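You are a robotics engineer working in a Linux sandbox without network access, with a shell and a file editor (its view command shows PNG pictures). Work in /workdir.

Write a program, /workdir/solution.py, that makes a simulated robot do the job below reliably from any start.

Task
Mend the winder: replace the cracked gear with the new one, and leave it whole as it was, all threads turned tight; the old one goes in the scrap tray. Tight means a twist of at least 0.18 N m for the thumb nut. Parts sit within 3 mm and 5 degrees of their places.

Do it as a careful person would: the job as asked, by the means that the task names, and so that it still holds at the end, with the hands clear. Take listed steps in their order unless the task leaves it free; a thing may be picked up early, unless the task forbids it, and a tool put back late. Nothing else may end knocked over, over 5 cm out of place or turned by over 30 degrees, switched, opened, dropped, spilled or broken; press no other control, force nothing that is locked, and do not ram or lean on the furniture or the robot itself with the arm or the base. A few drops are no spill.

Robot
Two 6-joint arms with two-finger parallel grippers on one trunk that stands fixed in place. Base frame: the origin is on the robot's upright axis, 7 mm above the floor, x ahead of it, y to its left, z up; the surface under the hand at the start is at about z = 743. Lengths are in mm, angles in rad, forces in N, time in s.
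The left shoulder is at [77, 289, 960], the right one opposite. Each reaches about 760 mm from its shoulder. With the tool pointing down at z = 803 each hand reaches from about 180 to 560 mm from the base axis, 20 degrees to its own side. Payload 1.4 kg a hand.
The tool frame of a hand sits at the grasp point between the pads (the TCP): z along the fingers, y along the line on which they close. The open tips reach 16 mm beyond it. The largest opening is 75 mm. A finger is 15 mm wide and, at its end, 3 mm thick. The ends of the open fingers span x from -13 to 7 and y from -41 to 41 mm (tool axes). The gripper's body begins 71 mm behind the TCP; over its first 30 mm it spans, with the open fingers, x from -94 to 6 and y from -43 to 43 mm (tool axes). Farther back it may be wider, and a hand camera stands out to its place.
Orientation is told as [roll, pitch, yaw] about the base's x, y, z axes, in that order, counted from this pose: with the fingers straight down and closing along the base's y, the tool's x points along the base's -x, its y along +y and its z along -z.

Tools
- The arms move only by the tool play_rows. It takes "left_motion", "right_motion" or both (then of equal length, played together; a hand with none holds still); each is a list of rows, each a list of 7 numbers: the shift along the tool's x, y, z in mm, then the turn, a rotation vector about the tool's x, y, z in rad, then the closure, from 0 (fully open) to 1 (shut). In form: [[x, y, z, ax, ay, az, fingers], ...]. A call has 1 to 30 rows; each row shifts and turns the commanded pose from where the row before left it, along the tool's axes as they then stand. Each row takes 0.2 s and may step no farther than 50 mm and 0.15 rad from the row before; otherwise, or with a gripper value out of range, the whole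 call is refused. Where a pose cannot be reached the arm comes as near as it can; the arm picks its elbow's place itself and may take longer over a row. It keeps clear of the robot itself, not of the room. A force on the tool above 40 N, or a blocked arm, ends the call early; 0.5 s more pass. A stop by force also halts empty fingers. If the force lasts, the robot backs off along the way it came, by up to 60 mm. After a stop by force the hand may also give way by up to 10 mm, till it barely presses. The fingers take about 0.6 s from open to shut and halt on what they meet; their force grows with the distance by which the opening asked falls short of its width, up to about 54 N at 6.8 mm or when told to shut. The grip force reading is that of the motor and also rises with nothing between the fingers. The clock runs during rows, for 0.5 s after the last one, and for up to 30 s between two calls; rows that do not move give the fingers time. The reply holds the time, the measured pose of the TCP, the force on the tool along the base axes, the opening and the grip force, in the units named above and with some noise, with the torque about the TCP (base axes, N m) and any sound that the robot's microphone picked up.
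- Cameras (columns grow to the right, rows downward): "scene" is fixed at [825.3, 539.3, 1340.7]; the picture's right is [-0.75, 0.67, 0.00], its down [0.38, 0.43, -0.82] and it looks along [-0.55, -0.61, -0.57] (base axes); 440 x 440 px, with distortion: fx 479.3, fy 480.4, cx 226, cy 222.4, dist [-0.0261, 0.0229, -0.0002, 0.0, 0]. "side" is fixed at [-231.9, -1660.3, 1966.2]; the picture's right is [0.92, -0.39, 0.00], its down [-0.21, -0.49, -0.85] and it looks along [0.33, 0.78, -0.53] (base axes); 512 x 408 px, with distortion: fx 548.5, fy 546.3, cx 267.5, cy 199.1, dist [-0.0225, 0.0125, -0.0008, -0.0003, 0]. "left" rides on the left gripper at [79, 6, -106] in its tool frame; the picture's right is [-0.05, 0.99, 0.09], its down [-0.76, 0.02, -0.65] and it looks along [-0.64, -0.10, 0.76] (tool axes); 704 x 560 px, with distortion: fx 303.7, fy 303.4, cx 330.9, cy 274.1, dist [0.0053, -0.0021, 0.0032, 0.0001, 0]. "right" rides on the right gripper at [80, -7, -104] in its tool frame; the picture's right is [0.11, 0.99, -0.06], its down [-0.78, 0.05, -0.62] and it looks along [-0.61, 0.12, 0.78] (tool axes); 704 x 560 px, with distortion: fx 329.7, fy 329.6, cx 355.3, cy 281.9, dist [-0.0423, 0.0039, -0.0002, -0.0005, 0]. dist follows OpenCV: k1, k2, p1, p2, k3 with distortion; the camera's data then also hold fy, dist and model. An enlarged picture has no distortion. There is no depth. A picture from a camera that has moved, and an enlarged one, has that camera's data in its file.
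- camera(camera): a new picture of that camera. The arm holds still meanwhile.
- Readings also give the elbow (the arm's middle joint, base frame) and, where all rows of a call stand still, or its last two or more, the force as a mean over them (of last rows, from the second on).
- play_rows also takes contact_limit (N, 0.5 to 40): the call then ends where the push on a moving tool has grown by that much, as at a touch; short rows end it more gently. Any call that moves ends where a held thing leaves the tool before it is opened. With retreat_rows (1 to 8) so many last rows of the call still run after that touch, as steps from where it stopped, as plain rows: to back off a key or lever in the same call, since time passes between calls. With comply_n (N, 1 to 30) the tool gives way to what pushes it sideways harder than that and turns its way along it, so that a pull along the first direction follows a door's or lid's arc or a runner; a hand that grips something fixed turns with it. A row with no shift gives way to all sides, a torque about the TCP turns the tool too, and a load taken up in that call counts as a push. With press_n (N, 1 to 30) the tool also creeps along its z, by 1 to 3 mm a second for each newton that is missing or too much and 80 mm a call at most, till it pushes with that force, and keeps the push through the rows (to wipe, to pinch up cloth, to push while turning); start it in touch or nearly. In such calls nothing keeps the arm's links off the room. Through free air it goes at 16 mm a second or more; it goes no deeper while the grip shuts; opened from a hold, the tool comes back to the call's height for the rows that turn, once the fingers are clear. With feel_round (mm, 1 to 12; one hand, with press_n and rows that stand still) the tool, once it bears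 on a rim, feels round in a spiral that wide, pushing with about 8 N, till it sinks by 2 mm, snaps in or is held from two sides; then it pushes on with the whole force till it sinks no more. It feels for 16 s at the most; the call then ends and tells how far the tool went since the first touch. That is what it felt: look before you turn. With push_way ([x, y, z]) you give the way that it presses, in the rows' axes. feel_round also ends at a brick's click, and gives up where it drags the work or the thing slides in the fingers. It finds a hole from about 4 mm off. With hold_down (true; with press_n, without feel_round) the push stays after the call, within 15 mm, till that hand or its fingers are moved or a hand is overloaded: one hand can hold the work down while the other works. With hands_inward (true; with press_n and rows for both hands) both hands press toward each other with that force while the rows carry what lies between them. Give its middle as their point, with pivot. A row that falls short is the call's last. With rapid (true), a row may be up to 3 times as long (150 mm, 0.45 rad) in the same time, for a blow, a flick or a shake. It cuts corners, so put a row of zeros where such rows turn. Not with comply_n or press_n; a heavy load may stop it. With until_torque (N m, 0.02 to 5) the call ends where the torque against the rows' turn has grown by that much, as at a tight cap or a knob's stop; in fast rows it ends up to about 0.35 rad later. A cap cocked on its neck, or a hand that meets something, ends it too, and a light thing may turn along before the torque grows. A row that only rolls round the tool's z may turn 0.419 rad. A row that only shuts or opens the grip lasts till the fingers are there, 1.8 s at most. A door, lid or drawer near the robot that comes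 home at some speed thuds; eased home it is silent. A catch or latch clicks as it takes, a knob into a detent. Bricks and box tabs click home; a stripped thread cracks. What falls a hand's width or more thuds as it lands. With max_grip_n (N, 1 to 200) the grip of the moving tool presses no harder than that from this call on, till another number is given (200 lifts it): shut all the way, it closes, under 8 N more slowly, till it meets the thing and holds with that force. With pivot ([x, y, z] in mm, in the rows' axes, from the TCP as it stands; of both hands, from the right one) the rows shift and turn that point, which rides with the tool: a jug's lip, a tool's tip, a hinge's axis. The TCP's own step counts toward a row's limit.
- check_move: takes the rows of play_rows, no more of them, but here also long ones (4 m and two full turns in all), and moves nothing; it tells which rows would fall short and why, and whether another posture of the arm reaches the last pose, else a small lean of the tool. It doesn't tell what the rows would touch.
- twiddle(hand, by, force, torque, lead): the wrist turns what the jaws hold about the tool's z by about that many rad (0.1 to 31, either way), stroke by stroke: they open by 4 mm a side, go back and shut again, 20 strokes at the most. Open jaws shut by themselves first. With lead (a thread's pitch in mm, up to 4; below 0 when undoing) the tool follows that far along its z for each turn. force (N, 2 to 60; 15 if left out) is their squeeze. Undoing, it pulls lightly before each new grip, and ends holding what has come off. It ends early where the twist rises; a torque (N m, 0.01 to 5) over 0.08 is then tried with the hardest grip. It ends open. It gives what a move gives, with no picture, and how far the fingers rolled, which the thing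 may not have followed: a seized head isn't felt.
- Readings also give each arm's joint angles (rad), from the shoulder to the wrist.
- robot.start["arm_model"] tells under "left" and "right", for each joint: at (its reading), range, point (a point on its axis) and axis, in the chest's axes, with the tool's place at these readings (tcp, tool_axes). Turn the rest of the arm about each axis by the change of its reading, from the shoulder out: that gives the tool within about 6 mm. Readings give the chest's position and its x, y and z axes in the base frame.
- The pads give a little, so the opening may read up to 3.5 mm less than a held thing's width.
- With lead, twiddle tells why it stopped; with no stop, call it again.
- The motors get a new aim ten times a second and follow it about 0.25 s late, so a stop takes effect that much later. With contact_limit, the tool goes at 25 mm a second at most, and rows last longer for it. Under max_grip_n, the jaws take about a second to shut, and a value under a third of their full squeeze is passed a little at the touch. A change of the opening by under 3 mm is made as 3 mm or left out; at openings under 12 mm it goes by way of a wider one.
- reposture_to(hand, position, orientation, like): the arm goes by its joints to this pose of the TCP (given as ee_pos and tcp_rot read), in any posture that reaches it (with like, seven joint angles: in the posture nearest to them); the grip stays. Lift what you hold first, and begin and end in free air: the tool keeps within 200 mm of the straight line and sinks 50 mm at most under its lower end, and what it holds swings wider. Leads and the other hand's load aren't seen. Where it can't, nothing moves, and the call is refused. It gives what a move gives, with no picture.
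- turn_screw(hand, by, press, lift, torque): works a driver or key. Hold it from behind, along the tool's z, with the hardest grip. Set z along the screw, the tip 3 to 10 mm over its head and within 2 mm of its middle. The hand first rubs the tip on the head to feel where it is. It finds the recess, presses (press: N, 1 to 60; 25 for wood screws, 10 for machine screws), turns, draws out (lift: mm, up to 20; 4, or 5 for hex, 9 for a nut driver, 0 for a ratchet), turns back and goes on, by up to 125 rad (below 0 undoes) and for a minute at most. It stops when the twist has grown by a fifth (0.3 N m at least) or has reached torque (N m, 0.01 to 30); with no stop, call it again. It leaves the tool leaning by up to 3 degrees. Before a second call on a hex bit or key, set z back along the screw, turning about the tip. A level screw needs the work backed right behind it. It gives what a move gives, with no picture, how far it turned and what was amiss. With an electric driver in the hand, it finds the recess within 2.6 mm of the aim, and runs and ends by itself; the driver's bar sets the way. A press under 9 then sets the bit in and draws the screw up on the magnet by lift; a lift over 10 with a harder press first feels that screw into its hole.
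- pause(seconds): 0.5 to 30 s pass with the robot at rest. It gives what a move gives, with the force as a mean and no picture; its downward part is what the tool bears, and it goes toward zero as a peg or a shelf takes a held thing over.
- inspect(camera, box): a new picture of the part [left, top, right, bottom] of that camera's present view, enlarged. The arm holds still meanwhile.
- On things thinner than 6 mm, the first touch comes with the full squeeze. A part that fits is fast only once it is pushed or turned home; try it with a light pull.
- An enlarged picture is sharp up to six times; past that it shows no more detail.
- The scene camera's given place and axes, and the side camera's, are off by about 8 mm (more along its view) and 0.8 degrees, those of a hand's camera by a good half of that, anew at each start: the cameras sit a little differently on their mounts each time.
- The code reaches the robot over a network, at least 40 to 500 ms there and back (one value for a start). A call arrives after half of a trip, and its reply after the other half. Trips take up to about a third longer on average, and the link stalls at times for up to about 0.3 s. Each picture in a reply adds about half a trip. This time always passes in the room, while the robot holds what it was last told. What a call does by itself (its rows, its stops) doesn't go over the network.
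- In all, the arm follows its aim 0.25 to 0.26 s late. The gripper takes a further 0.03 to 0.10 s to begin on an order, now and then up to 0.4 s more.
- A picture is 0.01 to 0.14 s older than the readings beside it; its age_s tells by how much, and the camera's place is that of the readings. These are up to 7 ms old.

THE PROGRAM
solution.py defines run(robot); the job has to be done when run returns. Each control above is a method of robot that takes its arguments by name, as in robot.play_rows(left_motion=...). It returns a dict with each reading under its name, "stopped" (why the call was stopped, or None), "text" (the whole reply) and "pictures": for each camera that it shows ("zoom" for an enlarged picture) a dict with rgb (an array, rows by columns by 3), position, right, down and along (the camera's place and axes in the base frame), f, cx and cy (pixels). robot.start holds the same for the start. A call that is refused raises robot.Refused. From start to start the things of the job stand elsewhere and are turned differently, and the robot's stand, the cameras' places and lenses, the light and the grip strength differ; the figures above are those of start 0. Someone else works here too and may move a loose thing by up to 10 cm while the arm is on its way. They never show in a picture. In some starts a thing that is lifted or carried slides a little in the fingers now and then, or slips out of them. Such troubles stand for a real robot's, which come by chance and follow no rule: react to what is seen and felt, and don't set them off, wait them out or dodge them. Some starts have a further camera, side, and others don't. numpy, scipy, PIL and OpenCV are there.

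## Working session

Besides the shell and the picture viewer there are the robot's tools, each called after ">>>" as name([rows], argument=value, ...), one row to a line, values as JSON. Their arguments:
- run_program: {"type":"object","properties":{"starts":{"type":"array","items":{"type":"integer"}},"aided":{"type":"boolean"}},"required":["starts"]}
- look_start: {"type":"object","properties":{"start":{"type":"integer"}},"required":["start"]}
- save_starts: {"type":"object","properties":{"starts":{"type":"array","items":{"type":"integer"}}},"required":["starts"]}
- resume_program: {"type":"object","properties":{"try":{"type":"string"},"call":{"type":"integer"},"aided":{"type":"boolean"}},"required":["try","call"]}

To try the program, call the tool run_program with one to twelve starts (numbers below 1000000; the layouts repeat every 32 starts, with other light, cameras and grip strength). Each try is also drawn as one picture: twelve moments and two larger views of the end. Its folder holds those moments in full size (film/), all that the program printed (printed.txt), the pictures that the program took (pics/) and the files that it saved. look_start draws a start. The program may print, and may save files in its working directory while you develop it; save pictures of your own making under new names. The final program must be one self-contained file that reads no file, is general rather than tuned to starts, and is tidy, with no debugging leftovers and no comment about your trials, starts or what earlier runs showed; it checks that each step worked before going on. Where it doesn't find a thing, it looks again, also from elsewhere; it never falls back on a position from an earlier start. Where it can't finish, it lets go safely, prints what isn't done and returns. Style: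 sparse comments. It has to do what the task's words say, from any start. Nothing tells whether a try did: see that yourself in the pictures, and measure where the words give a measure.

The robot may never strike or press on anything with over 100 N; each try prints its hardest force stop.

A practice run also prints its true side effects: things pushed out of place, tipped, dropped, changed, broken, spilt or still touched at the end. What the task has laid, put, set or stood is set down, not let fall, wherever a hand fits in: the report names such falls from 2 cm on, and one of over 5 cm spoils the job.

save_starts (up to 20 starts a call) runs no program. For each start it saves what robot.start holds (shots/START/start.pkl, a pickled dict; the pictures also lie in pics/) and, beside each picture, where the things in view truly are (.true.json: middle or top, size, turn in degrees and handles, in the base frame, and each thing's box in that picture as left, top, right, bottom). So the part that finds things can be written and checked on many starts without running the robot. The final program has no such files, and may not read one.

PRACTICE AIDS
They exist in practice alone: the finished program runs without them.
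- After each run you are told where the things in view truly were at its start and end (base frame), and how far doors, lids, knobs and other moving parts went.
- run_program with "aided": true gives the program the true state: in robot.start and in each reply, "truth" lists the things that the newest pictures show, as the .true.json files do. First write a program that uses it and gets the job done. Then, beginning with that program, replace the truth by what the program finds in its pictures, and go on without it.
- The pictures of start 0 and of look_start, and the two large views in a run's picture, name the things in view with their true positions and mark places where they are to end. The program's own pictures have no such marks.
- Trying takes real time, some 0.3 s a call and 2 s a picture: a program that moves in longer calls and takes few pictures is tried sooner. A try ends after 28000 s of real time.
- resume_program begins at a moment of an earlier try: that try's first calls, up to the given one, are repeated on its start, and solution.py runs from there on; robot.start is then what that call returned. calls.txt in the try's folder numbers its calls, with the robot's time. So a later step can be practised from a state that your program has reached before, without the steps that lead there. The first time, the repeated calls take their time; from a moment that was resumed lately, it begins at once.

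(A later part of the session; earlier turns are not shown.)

View /tmp/m.png

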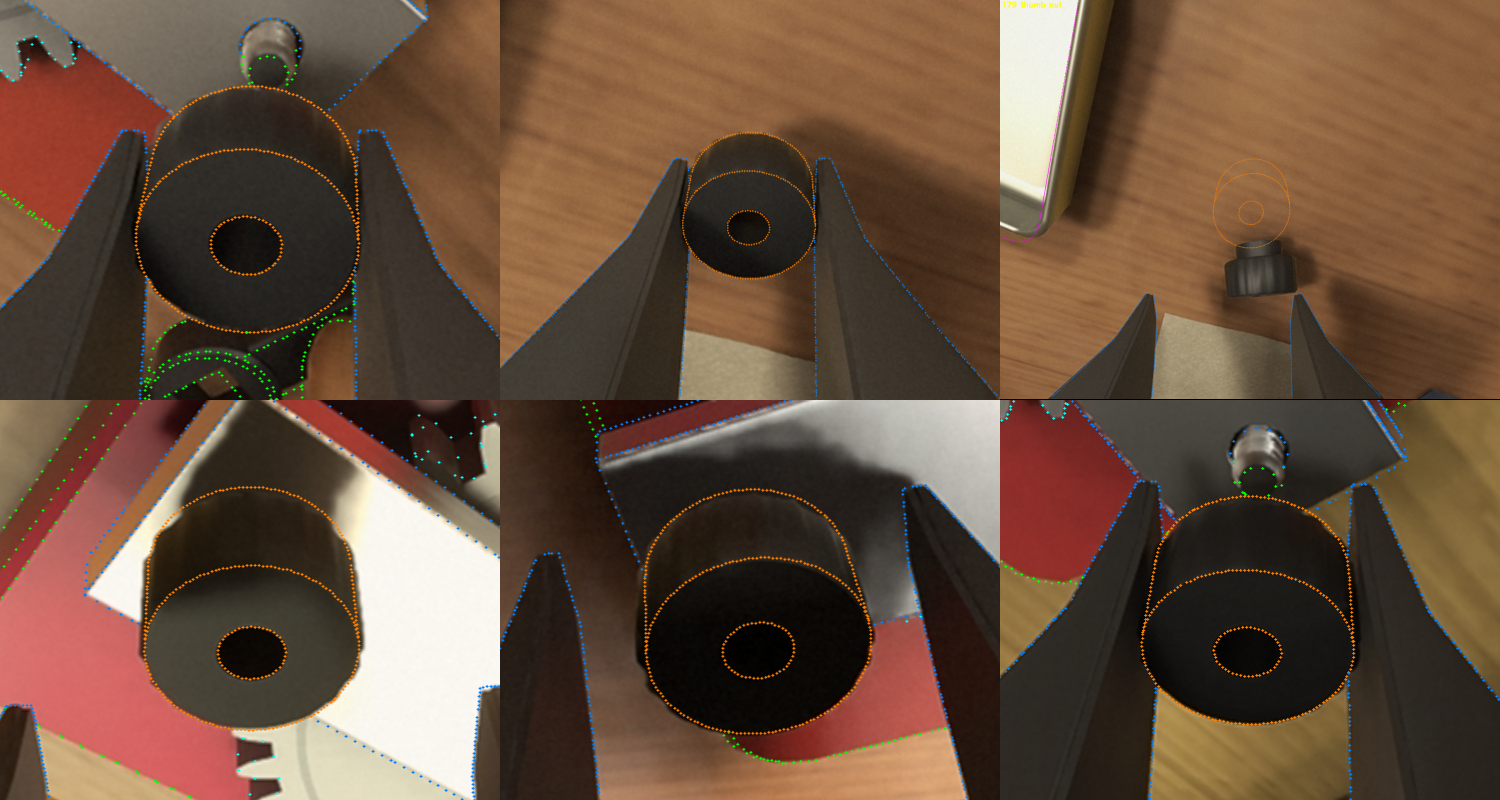

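```bash
cd /workdir && wc -l src/*.py && cat src/job.py
```

```text
   79 src/dev.py
   79 src/geo.py
  193 src/hand.py
  232 src/job.py
   60 src/kin.py
   77 src/mesh.py
  166 src/plan.py
  189 src/search.py
   74 src/shapes.py
  150 src/sight.py
   58 src/things.py
  197 src/view.py
 1554 total


PITCH = 1.25
GRIP = 40


class Job(Search):
    def watch(self, hand, thing):
        """Looks at the thing, from a little higher if need be."""
        point = apply(thing.pose, (0, 0, min(thing.high[2] / 2, 25)))
        if not (self.look(hand, thing, point) or self.look(hand, thing, point, 2 * thing.radius + 30, 20)):
            raise Mishap(f"the {thing.name} isn't seen", None if thing.seated or thing is hand.held else thing)

    def reach_for(self, hand, thing, grasp):
        self.use(hand)
        hand.closure = 1 - self.opening(thing) / 75
        self.travel(hand, thing.pose @ grasp)
        self.watch(hand, thing)
        for _ in range(4):
            hand.settle(thing.pose @ grasp, max(gap(hand.pose, thing.pose @ grasp)[2], 14))
            self.watch(hand, thing)
            miss = gap(thing.pose @ grasp, hand.pose)
            log("reach miss", miss * DEG)
            if np.linalg.norm(miss[:2]) < 1.5 and abs(miss[2]) < 1.3:
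                return
        if np.abs(miss[:3]).max() > 4:
            raise Mishap(f"the fingers don't get round the {thing.name}")

    def grasp(self, hand, thing, force):
        if not -5 < hand.shut(force) - thing.width < 4:
            hand.open(self.opening(thing))
            raise Mishap(f"the fingers missed the {thing.name}")

    def take(self, hand, thing):
        hand.held, hand.grip, thing.seated = thing, inv(hand.pose) @ thing.pose, False

    def lift(self, hand, height):
        goal = at(z=height) @ hand.pose
        for pull in (0, 4, 10, 18, 26):
            hand.glide(goal, 4, pull=pull)
            log("lift", pull, gap(goal, hand.pose) * DEG)
            if gap(goal, hand.pose)[2] < 12:
                return
        thing = hand.held
        self.release(hand)
        raise Mishap(f"the {thing.name} doesn't come free")

    def pick(self, thing, plan):
        self.reach_for(plan.hand, thing, plan.grasp)
        self.grasp(plan.hand, thing, GRIP)
        self.take(plan.hand, thing)
        self.lift(plan.hand, 18 + thing.depth * (thing.pose[2, 3] > self.table + 15))
        self.watch(plan.hand, thing)

    def release(self, hand):
        thing, hand.held = hand.held, None
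        hand.relax()
        hand.open(self.opening(thing))

    def set_down(self, hand, goal):
        thing = hand.held
        self.travel(hand, goal @ inv(hand.grip))
        self.watch(hand, thing)
        hand.settle(goal @ inv(hand.grip), gap(thing.pose, goal)[2], 7)
        log("set down", gap(thing.pose, goal) * DEG)
        if gap(thing.pose, goal)[2] > 6:
            self.bare = self.bare & (Terrain([thing], 0, 10).grid == 0)
            raise Mishap(f"something is in the way of the {thing.name}")
        self.release(hand)
        thing.pose = at(*thing.pose[:3, 3], yaw_of(thing.pose))
        self.travel(hand, hand.pose)
        self.watch(hand, thing)

    def scrap(self, hand, goal):
        place = inv(self.tray.pose) @ goal
        self.travel(hand, goal @ inv(hand.grip))
        self.watch(hand, self.tray)
        self.set_down(hand, self.tray.pose @ place)

    def seat_near(self, thing, T):
        if thing is self.nut:
            return at(*(self.base.pose @ thing.seat)[:3, 3], yaw_of(T))
        return min(self.seats(thing), key=lambda seat: abs(yaw_of(inv(seat) @ T)))

    def line_up(self, hand, goal, height, aside=(0, 0)):
        """Comes down to this height over the seat until the held part arrives true. Returns the tool's aim."""
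        thing = hand.held
        for k in range(6):
            target = at(*aside, height) @ self.seat_near(thing, goal)
            hand.settle(target @ inv(hand.grip), 12)
            self.watch(hand, thing)
            target = at(*aside, height) @ self.seat_near(thing, goal)
            miss = gap(thing.pose, target)
            log("line up", miss * DEG, (hand.friction * 1e3).round(), (hand.bias * 1e3).round())
            if np.linalg.norm(miss * (1, 1, 0.2, 20, 20, max(thing.high[0], 20) * bool(thing.period))) < 0.8 + 0.1 * k:
                break
        return target @ inv(hand.grip)

    def start_on(self, hand, goal, enough):
        """Gets the held part started on its shaft, by enough mm at least."""
        thing = hand.held
        for aside in [(0, 0), (0, 0), *(1.2 * circle(1, n=5)[[0, 2, 4, 1, 3]])]:
            self.travel(hand, self.seat_near(thing, goal) @ inv(hand.grip))
            self.watch(hand, thing)
            hand.settle(self.line_up(hand, goal, thing.depth + 3, aside), 12, 14)
            hand.loosen(thing.middle, 0.3, 0.002)
            self.watch(hand, thing)
            miss = gap(thing.pose, self.seat_near(thing, goal))
            log("START ON", thing.name, aside, miss * DEG, hand.reading("ft_force"))
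            if miss[2] < thing.depth - enough and np.linalg.norm(miss[:2]) < 2:
                return
        raise Mishap(f"the {thing.name} doesn't go on")

    def push_home(self, hand, goal):
        thing = hand.held
        for push, turn in ((0, 0), (3, 0.04), (3, -0.04), (6, 0.1), (6, -0.1), (12, 0.05), (20, -0.05)):
            seat = self.seat_near(thing, goal)
            turn *= 0.2 if thing is self.bridge else 1
            hand.glide(seat @ at(z=-5, yaw=turn) @ inv(hand.grip), 3, pull=-push)
            hand.loosen(thing.middle, 0.3, 0.002)
            self.watch(hand, thing)
            log("push home", push, turn, gap(thing.pose, seat) * DEG, hand.reading("ft_force"))
            if gap(thing.pose, seat)[2] < 1.5:
                return
        self.lift(hand, thing.depth + 18 - gap(thing.pose, seat)[2])
        raise Mishap(f"the {thing.name} doesn't go home")

    def fit(self, hand, goal):
        thing = hand.held
        self.start_on(hand, goal, 3)
        if thing is self.new:
            self.line_up(hand, goal, 13)
        self.push_home(hand, goal)
        self.release(hand)
        self.travel(hand, hand.pose)
        thing.pose = self.seat_near(thing, goal)
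        self.watch(hand, thing)
        seat = self.seat_near(thing, goal)
        log("FITTED", thing.name, gap(thing.pose, seat) * DEG)
        if np.linalg.norm(gap(thing.pose, seat)[:3]) > 2.5:
            raise Mishap(f"the {thing.name} doesn't sit right")
        thing.pose, thing.seated = at(*seat[:3, 3], yaw_of(thing.pose)), True

    def park(self, thing):
        plan = next(self.spots(thing), None)
        if not plan:
            raise Trouble(f"there is no room for the {thing.name}")
        if plan.hand.held is not thing:
            self.pick(thing, plan)
        self.set_down(plan.hand, plan.goal)

    def bring(self, thing, goals, put):
        """Takes the thing to one of the goals, by way of the table if no one grasp serves."""
        plan = self.direct(thing, goals, self.holds(thing))
        if not plan:
            halfway = (thing.pose[:3, 3] + goals[0][:3, 3]) / 2
            stops = (p for p in self.spots(thing, halfway) if self.direct(thing, goals, self.options(thing, p.goal)))
            stop = next(stops, None)
            if not stop:
                raise Trouble(f"no hand can bring the {thing.name} to its place")
            if stop.hand.held is not thing:
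                self.pick(thing, stop)
            self.set_down(stop.hand, stop.goal)
            plan = self.direct(thing, goals, self.holds(thing))
            if not plan:
                raise Mishap(f"the {thing.name} stands out of reach")
        if plan.hand.held is not thing:
            self.pick(thing, plan)
        put(plan.hand, plan.goal)

    def scrap_old(self):
        self.bring(self.old, [self.tray.pose @ at(z=TRAY_FLOOR, yaw=k * np.pi / 4) for k in range(8)], self.scrap)

    def refit(self, thing):
        self.bring(thing, self.seats(thing), self.fit)

    def nut_height(self):
        return gap(self.nut.pose, self.base.pose @ self.nut.seat)[2]

    def place_nut(self, height):
        self.nut.pose, self.nut.seated = self.base.pose @ self.nut.seat @ at(z=max(height, 0)), True

    def turn_nut(self, hand, angle, pace=0.13, **how):
        start, axis = hand.pose, self.nut.pose[:3, 3]
        step = np.array([0, 0, PITCH / (2 * np.pi), 0, 0, 1])
        done = hand.follow([nudge(start, a * step, axis) for a in np.linspace(0, angle, int(abs(angle) / pace) + 2)[1:]], **how)
        log("turn", round(angle, 2), done, gap(hand.pose, start)[:3], round(yaw_of(hand.pose @ inv(start)), 2), hand.reading("ft_torque"), hand.reading("ft_force"))
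        hand.loosen(axis, 0.4, 0.004)
        return done

    def wind_back(self, hand, grasp, end):
        """Opens, goes back round the nut and measures how high it stands."""
        hand.open(46)
        if hand.adrift:
            hand.regain_aim()
        start = yaw_of(inv(self.nut.pose) @ hand.pose @ inv(grasp))
        turns = np.linspace(start, end, int(abs(end - start) / 0.14) + 2)[1:]
        hand.follow([self.nut.pose @ at(yaw=a) @ grasp for a in turns])
        self.nut.seated = False
        seen = self.look(hand, self.nut)
        log("nut", seen, gap(self.nut.pose, self.base.pose @ self.nut.seat)[:3], "hand", gap(hand.pose, self.nut.pose @ at(yaw=end) @ grasp) * DEG)
        self.place_nut(self.nut_height())

    def unscrew(self):
        nut = self.nut
        hand, grasp, low, high = self.stroke()
        log("stroke", hand.side, low, high, tilt_of(grasp @ pose(DOWN)))
        self.reach_for(hand, nut, at(yaw=low) @ grasp)
        for _ in range(int(70 / (high - low))):
            self.grasp(hand, nut, GRIP)
            self.turn_nut(hand, high - low)
            self.place_nut(self.nut_height() + PITCH * (high - low) / (2 * np.pi))
            if self.nut_height() > 6:
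                start = hand.pose
                hand.glide(at(z=12) @ start, 4)
                log("pull", gap(hand.pose, start) * DEG)
                if gap(hand.pose, start)[2] > 4:
                    nut.pose = hand.pose @ inv(start) @ nut.pose
                    self.take(hand, nut)
                    self.lift(hand, 14)
                    return self.watch(hand, nut)
                hand.relax()
            self.wind_back(hand, grasp, low)
        raise Trouble("the thumb nut doesn't come off")

    def start_nut(self, hand, goal):
        self.start_on(hand, goal, 0.6)

    def screw_on(self):
        nut = self.nut
        hand, grasp, low, high = self.stroke()
        self.bring(nut, self.seats(nut), self.start_nut)
```

```bash
cd /workdir && cat src/hand.py src/shapes.py src/things.py
```

```text
FRICTION = np.array([6, 26, 19, 18, 20, 13]) * 1e-3
STIFFNESS = np.array([80, 80, 80, 10, 10, 10]) * 1e3
PLAY = np.array([4, 2, 2, 3, 3, 2]) * 1e-3


class Trouble(Exception):
    """The job can't go on."""


class Mishap(Trouble):
    """A step has to be begun anew, after a search for the thing that was lost in it."""

    def __init__(self, text, lost=None):
        super().__init__(text)
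        if lost:
            lost.lost = True


class Hand:
    """An arm that learns its own friction and, from pictures, how far its readings are off."""

    def __init__(self, robot, side):
        self.robot, self.side, self.reply = robot, side, robot.start
        self.chain = Chain(robot.start, side)
        self.aim, self.adrift = read_pose(robot.start, side), False
        self.q = self.chain.solve(self.aim)
        self.lens = robot.start["pictures"][side]
        self.mount = self.told_mount = inv(self.aim) @ View(self.lens).pose
        self.closure, self.held, self.grip = 0.0, None, None
        self.friction, self.bias = FRICTION.copy(), np.zeros(6)
        # Joint offsets, sag of the three bends, place of the arm's foot, and play that changes on the way.
        self.errors = np.zeros(21)
        self.cov = np.diag(np.r_[[0.04] * 6, [0.02] * 3, 20, 20, 12, 0.006, 0.006, 0.05, PLAY] ** 2)

    def reading(self, name):
        return np.array(self.reply[f"{self.side}_{name}"])

    def model(self, q, errors):
        frames = self.chain.frames(q)
        weight = apply(frames[-1], self.chain.wrist)
        levers = np.array([(weight - T[:3, 3]) @ frames[0][:3, 0] for T in frames[1:4]]) / 400
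        bent = q + errors[:6] + errors[15:] + np.r_[0, errors[6:9] * levers, 0, 0]
        return nudge(self.chain.forward(bent), errors[9:15], self.chain.foot)

    @property
    def pose(self):
        return self.model(self.q, self.errors)

    @property
    def camera(self):
        return self.pose @ self.mount

    def joints(self, goal, rounds=4):
        q = self.chain.solve(goal)
        for _ in range(rounds):
            q = self.chain.solve(goal @ inv(self.model(q, self.errors)) @ self.chain.forward(q))
        return q

    def slopes(self, arm):
        now = self.pose @ arm
        return np.array([gap(self.model(self.q, self.errors + d) @ arm, now) for d in 1e-4 * np.eye(21)]).T / 1e-4

    def doubt(self, point):
        J = self.slopes(inv(self.pose) @ pose(p=point))
        return np.sqrt(np.diag(J @ self.cov @ J.T))

    def calibrate(self, seen, point, spread):
        arm, prior = inv(seen) @ pose(p=point), self.errors
        self.cov[15:, 15:] += np.diag(PLAY ** 2 / 4)
        for _ in range(2):
            J = self.slopes(arm)
            gain = self.cov @ J.T @ np.linalg.inv(J @ self.cov @ J.T + np.diag(spread ** 2))
            self.errors = prior + gain @ (gap(seen @ arm, self.pose @ arm) + J @ (self.errors - prior))
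        self.cov -= gain @ J @ self.cov

    def loosen(self, point, shift, turn):
        """Allows for the winder having crept about this point."""
        x, y, _ = self.chain.foot - point
        ways = np.zeros((3, 21))
        ways[:, [9, 10, 14]] = [[shift, 0, 0], [0, shift, 0], [-y * turn, x * turn, turn]]
        self.cov += ways.T @ ways

    def moved_to(self, reading):
        q = self.chain.solve(reading)
        kept = np.exp(-np.sum((q - self.q) ** 2) / 0.15)
        fade = np.r_[np.ones(15), np.full(6, kept)]
        self.q, self.errors, self.cov = q, self.errors * fade, self.cov * np.outer(fade, fade)
        self.cov[15:, 15:] += np.diag(PLAY ** 2 * (1 - kept ** 2))
        if self.held:
            self.held.pose = self.pose @ self.grip

    def call(self, control, **arguments):
        self.reply = getattr(self.robot, control)(**arguments)
        self.moved_to(read_pose(self.reply, self.side))

    def picture(self, point=None, radius=None):
        if point is None:
            view = View(self.robot.camera(camera=self.side)["pictures"][self.side])
        else:
            p, size = apply(inv(self.camera), point), np.array(self.lens["rgb"].shape[1::-1])
            scale = self.lens["f"] / max(p[2], 30)
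            half = size / 2 * np.clip(2 * radius * scale / size[1], 1 / 6, 1)
            middle = np.clip(p[:2] * scale + (self.lens["cx"], self.lens["cy"]), half, size - half)
            box = [int(v) for v in (*(middle - half), *(middle + half))]
            view = View(self.robot.inspect(camera=self.side, box=box)["pictures"]["zoom"])
        self.moved_to(view.pose @ inv(self.told_mount))
        return view

    def play(self, qs, **options):
        """Commands these joint angles, a row each. Tells whether all of them ran."""
        rows = []
        for q in qs:
            goal = self.chain.forward(np.clip(q, self.chain.low, self.chain.high))
            for T in line(self.aim, goal, 48, 0.148):
                step = inv(self.aim) @ T
                shift, turn = step[:3, 3].round(1), rotvec(step).round(4)
                self.aim = self.aim @ pose(rot(turn), shift)
                rows.append([float(v) for v in (*shift, *turn, self.closure)])
        for k in range(0, len(rows), 30):
            self.call("play_rows", **{self.side + "_motion": rows[k:k + 30]}, **options)
            stopped = self.reply["stopped"] or "out of reach" in self.reply["text"]
            if stopped:
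                self.aim, self.adrift = read_pose(self.reply, self.side), True
            if self.held and self.reading("width") < self.held.width - 9:
                thing, self.held = self.held, None
                raise Mishap(f"the {thing.name} slipped from the fingers", thing)
            if stopped:
                return False
        return True

    def regain_aim(self):
        """After a stop the commanded pose is known only roughly; a move to a stated pose fixes it."""
        self.aim, self.adrift = read_pose(self.reply, self.side), False
        self.call("reposture_to", hand=self.side, position=self.reading("ee_pos").tolist(),
                  orientation=self.reading("tcp_rot").tolist(), like=self.reading("joint angles").tolist())

    def lead(self, way, pull=0.0):
        """How far the command has to lead the joints for them to move that way, pulling up with this force."""
        pull += self.held.weight if self.held else 0
        return self.bias + way * self.friction + self.chain.jacobian(self.q)[2] * pull / STIFFNESS

    def feel_friction(self):
        middle, down, lags = self.q, np.array([1, 1, 1, -1, 1, 1]), []
        for way in (down, -down) * 2:
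            path = np.linspace(self.q + way * self.friction, middle + way * (self.friction + 0.035), 9)
            self.play([*path, path[-1]])
            lags.append(path[-1] - self.q)
        self.bias = np.mean(lags, 0)
        self.friction = np.mean(np.abs(lags - self.bias), 0)
        self.relax()

    def relax(self):
        return self.play([self.q + self.bias])

    def arrive(self, rows, q, way, learn=False, **options):
        """Plays the rows, then eases off. In free air, what is missing corrects the friction's figures."""
        done = self.play(rows + [rows[-1]] * 2 + [q + self.lead(0)] * 2, **options)
        if done and learn:
            short = np.clip(q - self.q, -0.012, 0.012) * (np.abs(way) == 1)
            self.bias = self.bias + 0.35 * short
            self.friction = np.clip(self.friction + 0.35 * way * short, 0.3 * FRICTION, 2.5 * FRICTION)
        return done

    def follow(self, poses, pull=0.0, **options):
        """Moves through the poses, each joint's command leading by what its friction holds it back."""
        qs = np.array([self.q] + [self.joints(T) for T in poses])
        k = np.arange(len(poses))
        ways = np.clip((qs[np.minimum(k + 2, len(poses))] - qs[np.maximum(k - 1, 0)]) / 0.006, -1, 1)
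        return self.arrive(list(qs[1:] + self.lead(ways, pull)), qs[-1], ways[-1], **options)

    def glide(self, goal, pace=5.0, **how):
        return self.follow(line(self.pose, goal, pace), **how)

    def settle(self, goal, rise, beyond=0.0):
        """Comes down on the goal from above, each joint from a known side, and goes on that far beyond it."""
        q, top = self.joints(goal), self.joints(at(z=rise) @ goal)
        way = np.where(q - self.joints(at(z=8) @ goal) < -0.002, -1, 1)
        slack = way * np.maximum(0, 0.014 - way * (q - top))
        rows = [self.q + (top - self.q) * k + self.lead(np.clip((top - self.q) / 0.006, -1, 1)) for k in (0.5, 1)]
        rows += [top - slack + self.lead(-way)] * 2 + [top - slack + self.lead(way)]
        qs = [self.joints(at(z=z) @ goal) for z in np.linspace(rise, -beyond, int((rise + beyond) / 4) + 2)]
        return self.arrive(rows + list(qs + self.lead(way)), qs[-1], way, learn=not beyond)

    def open(self, width):
        self.closure = float(np.clip(1 - width / 75, 0, 1))
        self.play([self.q + self.bias] * 3)

    def shut(self, force):
        self.closure = 1.0
        self.play([self.q + self.bias] * 7, max_grip_n=force)
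        return float(self.reading("width"))


WHEEL_X, GEAR_X, STUD_X, PIN_X = -27.0, 55.0, -102.0, 104.0
TRAY_FLOOR = 4.0
SMALL_FLANK = [(17.2, 2.6), (21.0, 2.0), (23.7, 0.8)]


def drive_hub():
    return [lathe((10.5, 10), (10.5, 21.8)), Solid((square(6.9), 21.8), (square(6.9), 31.7), (square(5.95), 33)),
            lathe((4.25, 33))]


def base_shape():
    plate = Solid((rounded(120, 68, 15.5), 3), (rounded(120, 68, 15.5), 16), (rounded(118, 66, 13.5), 18))
    pillars = [lathe((8.5, 18), (8.5, 33), x=x) for x in (STUD_X, PIN_X)]
    washers = [lathe((8, 18), (8, 20), x=GEAR_X)]
    axles = [lathe((3.9, 20), (3.9, 50.5), (2.9, 52), x=x) for x in (WHEEL_X, GEAR_X)]
    pin = lathe((4.6, 33), (4.6, 41.5), (3.3, 44.6), x=PIN_X)
    stud = lathe((3.95, 33), (3.95, 47.5), (2.8, 49.7), x=STUD_X)
    guide = [lathe((1.4, 18), (1.4, 78), x=106, y=54), lathe((7, 78), (7, 91), x=106, y=54, drawn=False)]
    return [plate, *pillars, *washers, *axles, pin, stud, *guide]


def wheel_shape():
    return [prism(toothed(40, [(56.3, 2.65), (60.0, 2.08), (62.8, 0.9)]), 0, 10), *drive_hub()]


def gear_shape():
    return [prism(toothed(14, SMALL_FLANK, 0.5), 0, 10), *drive_hub()]


def bridge_shape():
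    holes = [lathe((r, 8), x=x) for x, r in ((WHEEL_X, 11.2), (GEAR_X, 11.2), (STUD_X, 4.6), (PIN_X, 5.3))]
    return [prism(rect(-116, 116, -19, 19), 0, 8), *holes]


def cone_shape():
    return [lathe((28.1, 0), (28.1, 4)), lathe((22, 4), (17.6, 84), (16.1, 87.2)), Solid((rect(-16, 16, -0.8, 0.8), 87.4))]


def crank_shape():
    return [lathe((15, 0), (15, 12), (14, 13), tone=-1), prism(rect(-7, 7, -41.7, 29), 3.5, 11.7, tone=-1),
            lathe((12, 4), (12, 17), (9, 20), y=29, tone=-1), Solid((square(7.35), 13)),
            lathe((6, 12), (8, 19.7), (8, 36), (5.5, 40), y=-34)]


def nut_shape():
    return [lathe((8.8, 0), (8.8, 5), tone=-1), lathe((13.2, 5), (13.2, 20), tone=-1), lathe((4.2, 20))]


def tray_shape():
    rim = prism(rounded(64.5, 49.5, 10), 27, 27.2, tone=-1, creased=False)
    rim.faces = rim.faces[:0]
    walls = [rect(-63, -61, -44, 44), rect(61, 63, -44, 44), rect(-59, 59, -48, -46), rect(-59, 59, 46, 48)]
    return [rim, prism(rounded(62, 47, 9), 0, TRAY_FLOOR - 1, drawn=False), *[prism(w, 0, 26, drawn=False) for w in walls]]


def finger_shape(opening):
    levels = [(-61, -89, 3.7, 29.3), (-36, -55, 2.2, 17.7), (-11.6, -30.8, 0.75, 7.8), (16, -7.2, 0.1, 2.95)]
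    fingers = [Solid(*[(rect(back, 5.1, *sorted(s * (opening / 2 + np.array([inner, outer])))), z)
                       for z, back, inner, outer in levels], tone=-1, creased=False) for s in (1, -1)]
    return [*fingers, prism(rect(-120, 8, -90, 90), -100, -54, drawn=False)]


def leaflet_shape():
    card = Solid((rect(-210, 210, 0, 0.1), 0), (rect(-210, 210, 135, 135.1), 265), tone=1)
    card.faces = card.faces[:0]
    return [card, *[prism(rect(-209, 209, y, 193), 0, 1.95 * y, drawn=False) for y in range(3, 136, 6)]]


def winder_sketch():
    return [prism(rounded(120, 68, 15.5, 3), 3, 17), lathe((60, 29), (60, 30), x=WHEEL_X),
            prism(rect(-116, 116, -19, 19), 33, 41), lathe((22, 46), (17.5, 128), x=GEAR_X),
            lathe((13.2, 46), (13.2, 61), x=STUD_X)]


class Thing:
    """A thing on the bench. Seat: its place on the winder; depth: how far it is lifted to come free;
    width and pinch: how wide it is where it is held, and the height of the fingertips on it;
    period: the turn after which it looks the same."""

    def __init__(self, name, shape, seat=None, depth=0, width=0, pinch=0, weight=0, period=2 * np.pi):
        self.name, self.shape, self.seat, self.depth = name, shape, seat, depth
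        self.width, self.pinch, self.weight, self.period = width, pinch, weight, period
        self.pose, self.seated, self.lost = None, seat is not None, False
        self.low, self.high = np.min([s.low for s in shape], 0), np.max([s.high for s in shape], 0)
        self.radius = np.linalg.norm(self.high - self.low) / 2
        self.points = surface(shape, 6)

    @property
    def middle(self):
        return apply(self.pose, (self.low + self.high) / 2)


def surface(shape, spacing):
    """Points along all edges of a shape."""
    ends = np.concatenate([s.edges[:, :2] for s in shape])
    P = np.concatenate([np.linspace(a, b, int(np.linalg.norm(b - a) / spacing) + 2) for a, b in ends])
    return P[np.unique(np.round(2 * P / spacing), axis=0, return_index=True)[1]]


@lru_cache(None)
def hand_points(opening):
    body = [prism(rect(x, x + 26, -y, y), -130, -56) for x in range(-96, 0, 26) for y in (25, 50, 72)]
    camera = [prism(rect(8, 104, -y, y), -135, -88) for y in (10, 28)]
    return np.r_[surface(finger_shape(opening)[:2], 3), surface(body + camera, 8)]


class Terrain:
    """Heights of the things on the table, each grown sideways by a margin."""

    def __init__(self, things, table, margin):
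        self.grid = np.full((900, 500), table, np.float32)
        blocks = [apply(t.pose, s.edges[:, 0]) for t in things for s in t.shape if len(s.faces)]
        for P in sorted(blocks, key=lambda P: P[:, 2].max()):
            cv2.fillConvexPoly(self.grid, cv2.convexHull(self.cells(P)), float(P[:, 2].max()))
        size = 2 * round(margin / 2) + 1
        self.grid = cv2.dilate(self.grid, cv2.getStructuringElement(cv2.MORPH_ELLIPSE, (size, size)))

    @staticmethod
    def cells(P):
        return np.clip(np.round((P[..., :2] + (0, 900)) / 2), 0, (499, 899)).astype(np.int32)

    @staticmethod
    def points(z):
        y, x = np.mgrid[-900:900:2, 0:1000:2]
        return np.dstack([x, y, np.full(x.shape, z)])

    def depth(self, P):
        """How far the points have to rise to be clear."""
        u, v = self.cells(P).T
        return float(np.max(self.grid[v, u] - P[:, 2]))
```

```bash
cd /workdir && cat src/plan.py src/sight.py
```

```text
TRUNK = 165
Plan = namedtuple("Plan", "cost hand grasp goal")


def grasp_on(thing, yaw, lean):
    G = tool((0, 0, 0), yaw, lean)
    pad, tips = apply(G, (-min(8 * abs(lean), 2.5), 0, 11)), apply(G, [(-7.2, 0, 16), (5.1, 0, 16)])
    return at(-pad[0], -pad[1], thing.pinch - tips[:, 2].min()) @ G


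def strain(hand, T, rise):
    """How awkward a tool pose is for the arm; infinite if it can't rise that far from there."""
    cost = 0.0
    for z in (rise, 0):
        q = hand.joints(at(z=z) @ T, 1)
        room = hand.chain.room(q)
        if room < 0.08 or apply(T, [(0, 0, 0), (90, 0, -110), (-90, 0, -110), (0, 0, -200)])[:, 0].min() < TRUNK:
            return np.inf
        cost += 0.015 / room + 0.06 * q[5] ** 2 + 0.15 * q[4] ** 2
    return cost


class Planner(Sight):
    """Chooses hands, grasps, places and ways."""

    def __init__(self, robot):
        super().__init__(robot)
        self.overviews, self.sheets, self.top, self.bare = [], [], None, None

    def opening(self, thing):
        return min(75, thing.width + 24)

    def options(self, thing, T, choices=None):
        """The ways to hold the thing at this pose, the easiest first."""
        others, P = Terrain(self.known(thing), self.table, 6), hand_points(self.opening(thing))
        if choices is None:
            own = Terrain([thing], -np.inf, 2)
            yaws = (0, np.pi) if thing is self.bridge else np.arange(24) * np.pi / 12
            grasps = [(2 * (lean - 0.25) ** 2, grasp_on(thing, yaw, lean)) for yaw in yaws for lean in np.arange(-1, 6) * 0.15]
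            choices = [Plan(cost, hand, G, T) for cost, G in grasps if own.depth(apply(thing.pose @ G, P)) < 0 for hand in self.hands]
        rise = thing.high[2] - thing.pinch + 15 if thing.depth < 20 else thing.depth + 15
        sunk = max(0, self.table - T[2, 3])
        found = []
        for cost, hand, grasp, _ in choices:
            cost += strain(hand, T @ grasp, rise)
            if cost < np.inf and others.depth(apply(T @ grasp, P)) < 1 + sunk + 3 * (hand.held is thing):
                found.append(Plan(cost, hand, grasp, T))
        return sorted(found, key=lambda p: p.cost)

    def holds(self, thing):
        held = [Plan(0, hand, inv(hand.grip), thing.pose) for hand in self.hands if hand.held is thing]
        return held or self.options(thing, thing.pose)

    def direct(self, thing, goals, choices):
        return min((p for goal in goals for p in self.options(thing, goal, choices)), key=lambda p: p.cost, default=None)

    def seats(self, thing):
        """The poses in which the thing fits the winder as its gears now stand."""
        wheel, gear = (yaw_of(inv(self.base.pose) @ t.pose) * t.seated for t in (self.wheel, self.new))
        spin = {self.new: wrap(-wheel * 40 / 14, np.pi / 7), self.crank: wrap(wheel, np.pi / 2), self.cone: wrap(gear, np.pi / 2)}
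        turns = np.arange(0, 2 * np.pi - 0.01, thing.period or np.pi / 3)
        return [self.base.pose @ thing.seat @ at(yaw=turn + spin.get(thing, 0)) for turn in turns]

    def stroke(self):
        """The widest stroke on the nut: the hand, its grasp, and the turns from the winder's axes that it spans."""
        seat, turns = self.base.pose @ self.nut.seat, np.arange(-16, 17) * 0.1
        terrain, P = Terrain(self.known(self.nut), self.table, 4), hand_points(46)
        found = []
        for hand in self.hands:
            x, y, _ = -apply(inv(seat), hand.chain.foot)
            for lean in np.arange(7) * 0.1:
                grasp = grasp_on(self.nut, np.arctan2(y, x), lean)
                poses = [seat @ at(yaw=turn) @ grasp for turn in turns]
                free = [strain(hand, T, 30) < np.inf and terrain.depth(apply(T, P)) < 0 for T in poses]
                runs = list(accumulate(free, lambda run, ok: (run + 1) * ok))
                last = int(np.argmax(runs))
                found.append((runs[last] - 12 * lean, hand, grasp, turns[last] - 0.1 * (runs[last] - 1), turns[last]))
        best = max(found, key=lambda f: f[0])
        if best[4] - best[3] < 0.3:
            raise Trouble("no hand can turn the thumb nut")
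        return best[1:]

    def reserved(self, thing):
        """Points that the hands and the bridge will need later."""
        hand, grasp, low, high = self.stroke()
        tools = [self.base.pose @ self.nut.seat @ at(yaw=turn) @ grasp for turn in np.arange(low, high, 0.2)]
        for other in (self.new, self.old, self.bridge, self.crank):
            plan = other is not thing and self.direct(other, self.seats(other), self.holds(other))
            tools += [plan.goal @ plan.grasp, other.pose @ plan.grasp] if plan else []
        P = [apply(T, hand_points(60)) for T in tools]
        if self.bridge.seated and self.old.seated and thing is not self.bridge:
            for plan in islice(self.spots(self.bridge), 1):
                P += [apply(plan.goal @ plan.grasp, hand_points(60)), apply(plan.goal, self.bridge.points)]
        return np.concatenate(P)

    def spots(self, thing, near=None):
        """Plans to stand the thing on the table, the better ones first."""
        choices = self.holds(thing)[:8]
        near = thing.pose[:3, 3] if near is None else near
        gone = {t: t.pose for t in (self.cone, self.crank, self.nut) if t.seated and t is not thing or t is thing}
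        bare = self.bare & (Terrain(self.known(thing), self.table, 0).grid < self.table + 1)
        terrain, P = Terrain(self.known(thing), self.table - 4, 10), hand_points(self.opening(thing))
        self.ignored, ignored = [*self.ignored, *gone], self.ignored
        needed = self.reserved(thing)
        self.ignored = ignored
        spare = bare.copy()
        spare[tuple(Terrain.cells(needed[needed[:, 2] < self.table + thing.high[2] + 10]).T[::-1])] = False
        bare, spare = (cv2.distanceTransform(m.astype(np.uint8), cv2.DIST_L2, 3) * 2 for m in (bare, spare))
        places = apply(self.base.pose, [(x, y, 0) for x in range(-400, 401, 12) for y in range(-220, 130, 8)])
        found = []
        for yaw in yaw_of(self.base.pose) + np.arange(48) * np.pi / 24:
            u, v = np.moveaxis(Terrain.cells(places[:, None] + apply(at(yaw=yaw), thing.points[::5])), 2, 0)
            room = bare[v, u].min(1)
            costs = np.linalg.norm((places - near)[:, :2], axis=1) / 500 + 4 / (room + 1) + 5 / (spare[v, u].min(1) + 3)
            costs += 0.1 * wrap(yaw - yaw_of(thing.pose)) ** 2
            found += [(cost, (*place, yaw)) for cost, place in zip(costs[room > 6], places[room > 6])]
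        found.sort(key=lambda f: f[0])
        for k in range(0, min(len(found), 9000), 150):
            plans = [Plan(cost + c + strain(hand, at(*spot) @ grasp, 60), hand, grasp, at(*spot))
                     for cost, spot in found[k:k + 150:3] for c, hand, grasp, _ in choices
                     if terrain.depth(apply(at(*spot) @ grasp, P)) < 0]
            yield from sorted([p for p in plans if p.cost < np.inf], key=lambda p: p.cost)[:1]

    def travel(self, hand, goal):
        """Takes the hand and its load over all that is in the way, to just above the goal."""
        terrain = Terrain(self.known(hand.held), self.table + 10, 16)
        P = np.r_[hand_points(round(float(hand.reading("width")))), hand_points(round(75 * (1 - hand.closure))), hand_points(0)]
        if hand.held:
            P = np.r_[P, apply(hand.grip, hand.held.points)]

        def lifted(T):
            for _ in range(20):
                T = at(z=max(0, terrain.depth(apply(T, P)) + 12)) @ T
                q = hand.joints(T, 2)
                if hand.chain.room(q) > 0.04:
                    return T
                T = nudge(T, np.r_[0, 0, 0, rot([0, 0, q[0]]) @ (0, -0.05, 0)])
            raise Trouble(f"the {hand.side} arm can't reach far enough")

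        start, end = lifted(hand.pose), lifted(goal)
        if gap(start, hand.pose)[2] > 10 or hand.adrift:
            hand.glide(start, 8, learn=not hand.adrift)
        if hand.adrift:
            hand.regain_aim()
        a, b = hand.joints(start), hand.joints(end)
        if np.abs(b - a).max() < 0.01:
            return
        n = int(np.max(np.abs(b - a) / (0.055, 0.06, 0.08, 0.1, 0.1, 0.11))) + 2
        across = [hand.model(q, hand.errors) for q in np.linspace(a, b, n + 1)]
        tops = maximum_filter1d([T[2, 3] + terrain.depth(apply(T, P)) + 17 for T in across], 3)
        across = [lifted(at(z=max(0, z - T[2, 3])) @ T) for z, T in zip(tops, across)]
        if not hand.follow(line(hand.pose, across[0], 12) + across + line(across[-1], end, 12)):
            raise Mishap(f"the {hand.side} arm was stopped on its way")

    def rest(self, hand):
        side = np.sign(hand.chain.foot[1])
        goal = tool((255, 380 * side, self.table + 200), 0.35 * side, 0.1)
        if np.linalg.norm(gap(goal, hand.pose)[:3]) > 40:
            self.travel(hand, goal)

    def use(self, hand):
        for other in self.hands:
            if other is not hand:
                self.rest(other)


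GOOD = 0.45
TABLE_HEIGHT = 743.0


class Sight:
    """What is known of the things on the bench, kept up to date from the hands' cameras."""

    def __init__(self, robot):
        self.robot = robot
        self.hands = [Hand(robot, side) for side in ("left", "right")]
        self.base = Thing("winder", base_shape(), at())
        self.wheel = Thing("large gear", wheel_shape(), at(WHEEL_X, 0, 20))
        self.old = Thing("cracked gear", gear_shape(), at(GEAR_X, 0, 20), 32, 21, 13, 0.2, np.pi)
        self.new = Thing("new gear", gear_shape(), at(GEAR_X, 0, 20), 32, 21, 13, 0.2, np.pi)
        self.new.seated = False
        self.bridge = Thing("bridge", bridge_shape(), at(0, 0, 33), 20, 38, 1.0, 1.9)
        self.nut = Thing("thumb nut", nut_shape(), at(STUD_X, 0, 41), 8.7, 27, 5, 0.15, 0)
        self.crank = Thing("crank", crank_shape(), at(WHEEL_X, 0, 42), 11, 30, 2.5, 0.8)
        self.cone = Thing("cone", cone_shape(), at(GEAR_X, 0, 42), 11, 39, 45, 1.0, np.pi)
        self.tray = Thing("scrap tray", tray_shape(), period=np.pi)
        self.leaflet = Thing("leaflet", leaflet_shape())
        self.things = [self.base, self.wheel, self.old, self.new, self.bridge, self.nut, self.crank, self.cone,
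                       self.tray, self.leaflet]
        self.ignored = []

    @property
    def table(self):
        return TABLE_HEIGHT if self.base.pose is None else self.base.pose[2, 3]

    def known(self, *but):
        return [t for t in self.things if t.pose is not None and t not in (*but, *self.ignored)]

    def move_winder(self, T):
        for thing in self.things[::-1]:
            if thing.seated:
                seat = thing.seat if thing.pose is None else inv(self.base.pose) @ thing.pose
                thing.pose = None if T is None else T @ seat

    def hiders(self, hand, *but):
        eye = inv(hand.camera)
        return [(finger_shape(float(hand.reading("width"))), inv(hand.mount)),
                *[(t.shape, eye @ t.pose) for t in self.known(*but) if not t.lost]]

    def check_mount(self, hand):
        """Finds where the camera truly sits, from how it sees the fingers."""
        hand.open(38)
        view = hand.picture(apply(hand.pose, (-10, 0, 0)), 45)
        shape, told = finger_shape(float(hand.reading("width"))), inv(hand.told_mount)
        guesses = []
        for z in (-12, -6, 0, 6, 12):
            T = at(z=z) @ told
            guesses.append(Guess(shape, view.slide([(shape, T)], 90)[1] @ T, [5, 5, 7, 0.004, 0.004, 0.004], told))
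            refine(view, guesses[-1:], np.eye(3))
        best = max(guesses, key=lambda g: g.score)
        if best.score < GOOD:
            raise Trouble(f"the {hand.side} camera doesn't show the fingers")
        hand.mount = inv(best.pose)

    def match_winder(self, hand, view, point, doubt):
        """The best fit of the winder near where it is expected: score, shift, its spread, and the parts' fits."""
        eye = inv(hand.camera)
        pivot = apply(eye, point)
        parts = [t for t in self.known() if t.seated]
        hiders = self.hiders(hand, self.leaflet, *parts)
        reach = int(np.clip((5 + 3 * doubt[:3].max()) * view.f / pivot[2], 12, 240))
        twist = min(doubt[3:].max(), 0.05)
        best = None
        for turn in (0, twist, -twist, 2 * twist, -2 * twist):
            start = nudge(np.eye(4), np.r_[0, 0, 0, turn * unit(pivot)], pivot)
            start = view.slide([(t.shape, start @ eye @ t.pose) for t in parts], reach, hiders, 3 + reach // 100)[1] @ start
            guesses = {t: Guess(t.shape, start @ eye @ t.pose, self.seat_slack(t)) for t in parts}
            shift, spread = refine(view, list(guesses.values()), eye[:3, :3], hiders, 2 * doubt + ([3] * 3 + [0.01] * 3),
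                                   pivot, (16, 12, 6, 3) if reach > 60 else (10, 6, 3))
            score = sum(g.score * g.count for g in guesses.values()) / (sum(g.count for g in guesses.values()) + 30)
            if best is None or score > best[0]:
                best = score, shift @ start, spread, guesses
            if score > GOOD + 0.08:
                break
        return best

    def seat_slack(self, thing):
        if thing is self.base:
            return [1e-5] * 6
        return [0.3, 0.3, 4 if thing is self.nut else 0.1, 0.002, 0.002, 0.003 if thing is self.bridge else 0.03]

    def sight_winder(self, hand, view, point):
        score, shift, spread, guesses = self.match_winder(hand, view, point, hand.doubt(point))
        if score < GOOD:
            return False
        camera = hand.camera @ inv(shift)
        hand.calibrate(camera @ inv(hand.mount), point, np.hypot(spread, [0.15] * 3 + [0.002] * 3))
        for thing, guess in guesses.items():
            if guess.score > GOOD and guess.count > 60 and thing in (self.wheel, self.old, self.new, self.crank, self.cone):
                thing.pose = thing.pose @ at(yaw=yaw_of(inv(thing.pose) @ camera @ guess.pose))
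        return True

    def scan(self, hand, view, shape, poses, reach, scale=3, hiders=(), keep=4):
        """Slides the shape about each pose, level and by up to reach mm. Returns the poses that match best."""
        camera, found = hand.camera, []
        eye, middle = inv(camera), np.mean([s.low + s.high for s in shape if s.drawn], 0) / 2
        for T in poses:
            p = apply(eye @ T, middle)
            pixels = int(min(reach * view.f / max(p[2], 50), 300))
            if p[2] > 50 and np.all(np.abs(view.project(p) - view.size / 2) < view.size / 2 + pixels):
                score, shift = view.slide([(shape, eye @ T)], pixels, hiders, scale)
                was, ray = camera[:3, :3] @ p, camera[:3, :3] @ apply(shift, p)
                found.append((score, pose(p=ray * was[2] / min(ray[2], -1) - was) @ T))
        best = []
        for _, T in sorted(found, key=lambda f: -f[0]):
            if len(best) < keep and all(np.linalg.norm(gap(T, B) / ([reach / 2] * 3 + [0.2] * 3)) > 1 for B in best):
                best.append(T)
        return best

    def match(self, hand, view, thing, starts, reach, unseen=1.0):
        """The best fit of one thing within reach, in mm, of any of the given poses: score and pose."""
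        eye = inv(hand.camera)
        hiders = self.hiders(hand, self.leaflet, thing)
        view = view.warmth() if thing is self.tray else view
        if thing is hand.held:
            across = hand.pose[:3, 1] * [1, 1, 0]
            axes, about = rot([0, 0, np.arctan2(-across[0], across[1])]), apply(inv(hand.grip), (0, 0, 10))
            slack = [3, 0.7, 2, 0.02, 0.06, 0.02 if thing is self.bridge else 0.1]
        else:
            axes, about, slack = np.eye(3), (0, 0, 0), [reach, reach, 2, 0.01, 0.01, 0.2]
        guesses = [Guess(thing.shape, eye @ T, slack, eye @ starts[0] if thing is hand.held else None, about)
                   for T in [starts[0], *self.scan(hand, view, thing.shape, starts, reach, 3, hiders)]]
        for guess in guesses:
            refine(view, [guess], eye[:3, :3] @ axes, hiders)
        scores = [np.sqrt(g.score * g.weakest(unseen)) * g.count / (g.count + 10) for g in guesses]
        return max(scores), hand.camera @ guesses[np.argmax(scores)].pose

    def look(self, hand, thing, point=None, radius=None, reach=8):
        """Takes a close picture and updates the hand and the thing from it. Tells whether the thing was seen."""
        point = thing.middle if point is None else point
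        near = np.all(np.abs(apply(inv(self.base.pose), point)[:2]) < (125, 70))
        view = hand.picture(point, radius or max(thing.radius + 10, 70 if near else 40))
        if thing is self.base:
            return self.sight_winder(hand, view, point)
        if near and not (self.sight_winder(hand, view, point) or self.sight_winder(hand, hand.picture(), point)):
            raise Mishap("the winder isn't where it was", self.base)
        if thing is hand.held:
            thing.pose = hand.pose @ hand.grip
        score, T = self.match(hand, view, thing, [thing.pose], reach)
        if score > GOOD and not thing.seated:
            thing.pose = T
            if thing is hand.held:
                hand.grip = inv(hand.pose) @ T
        return score > GOOD
```

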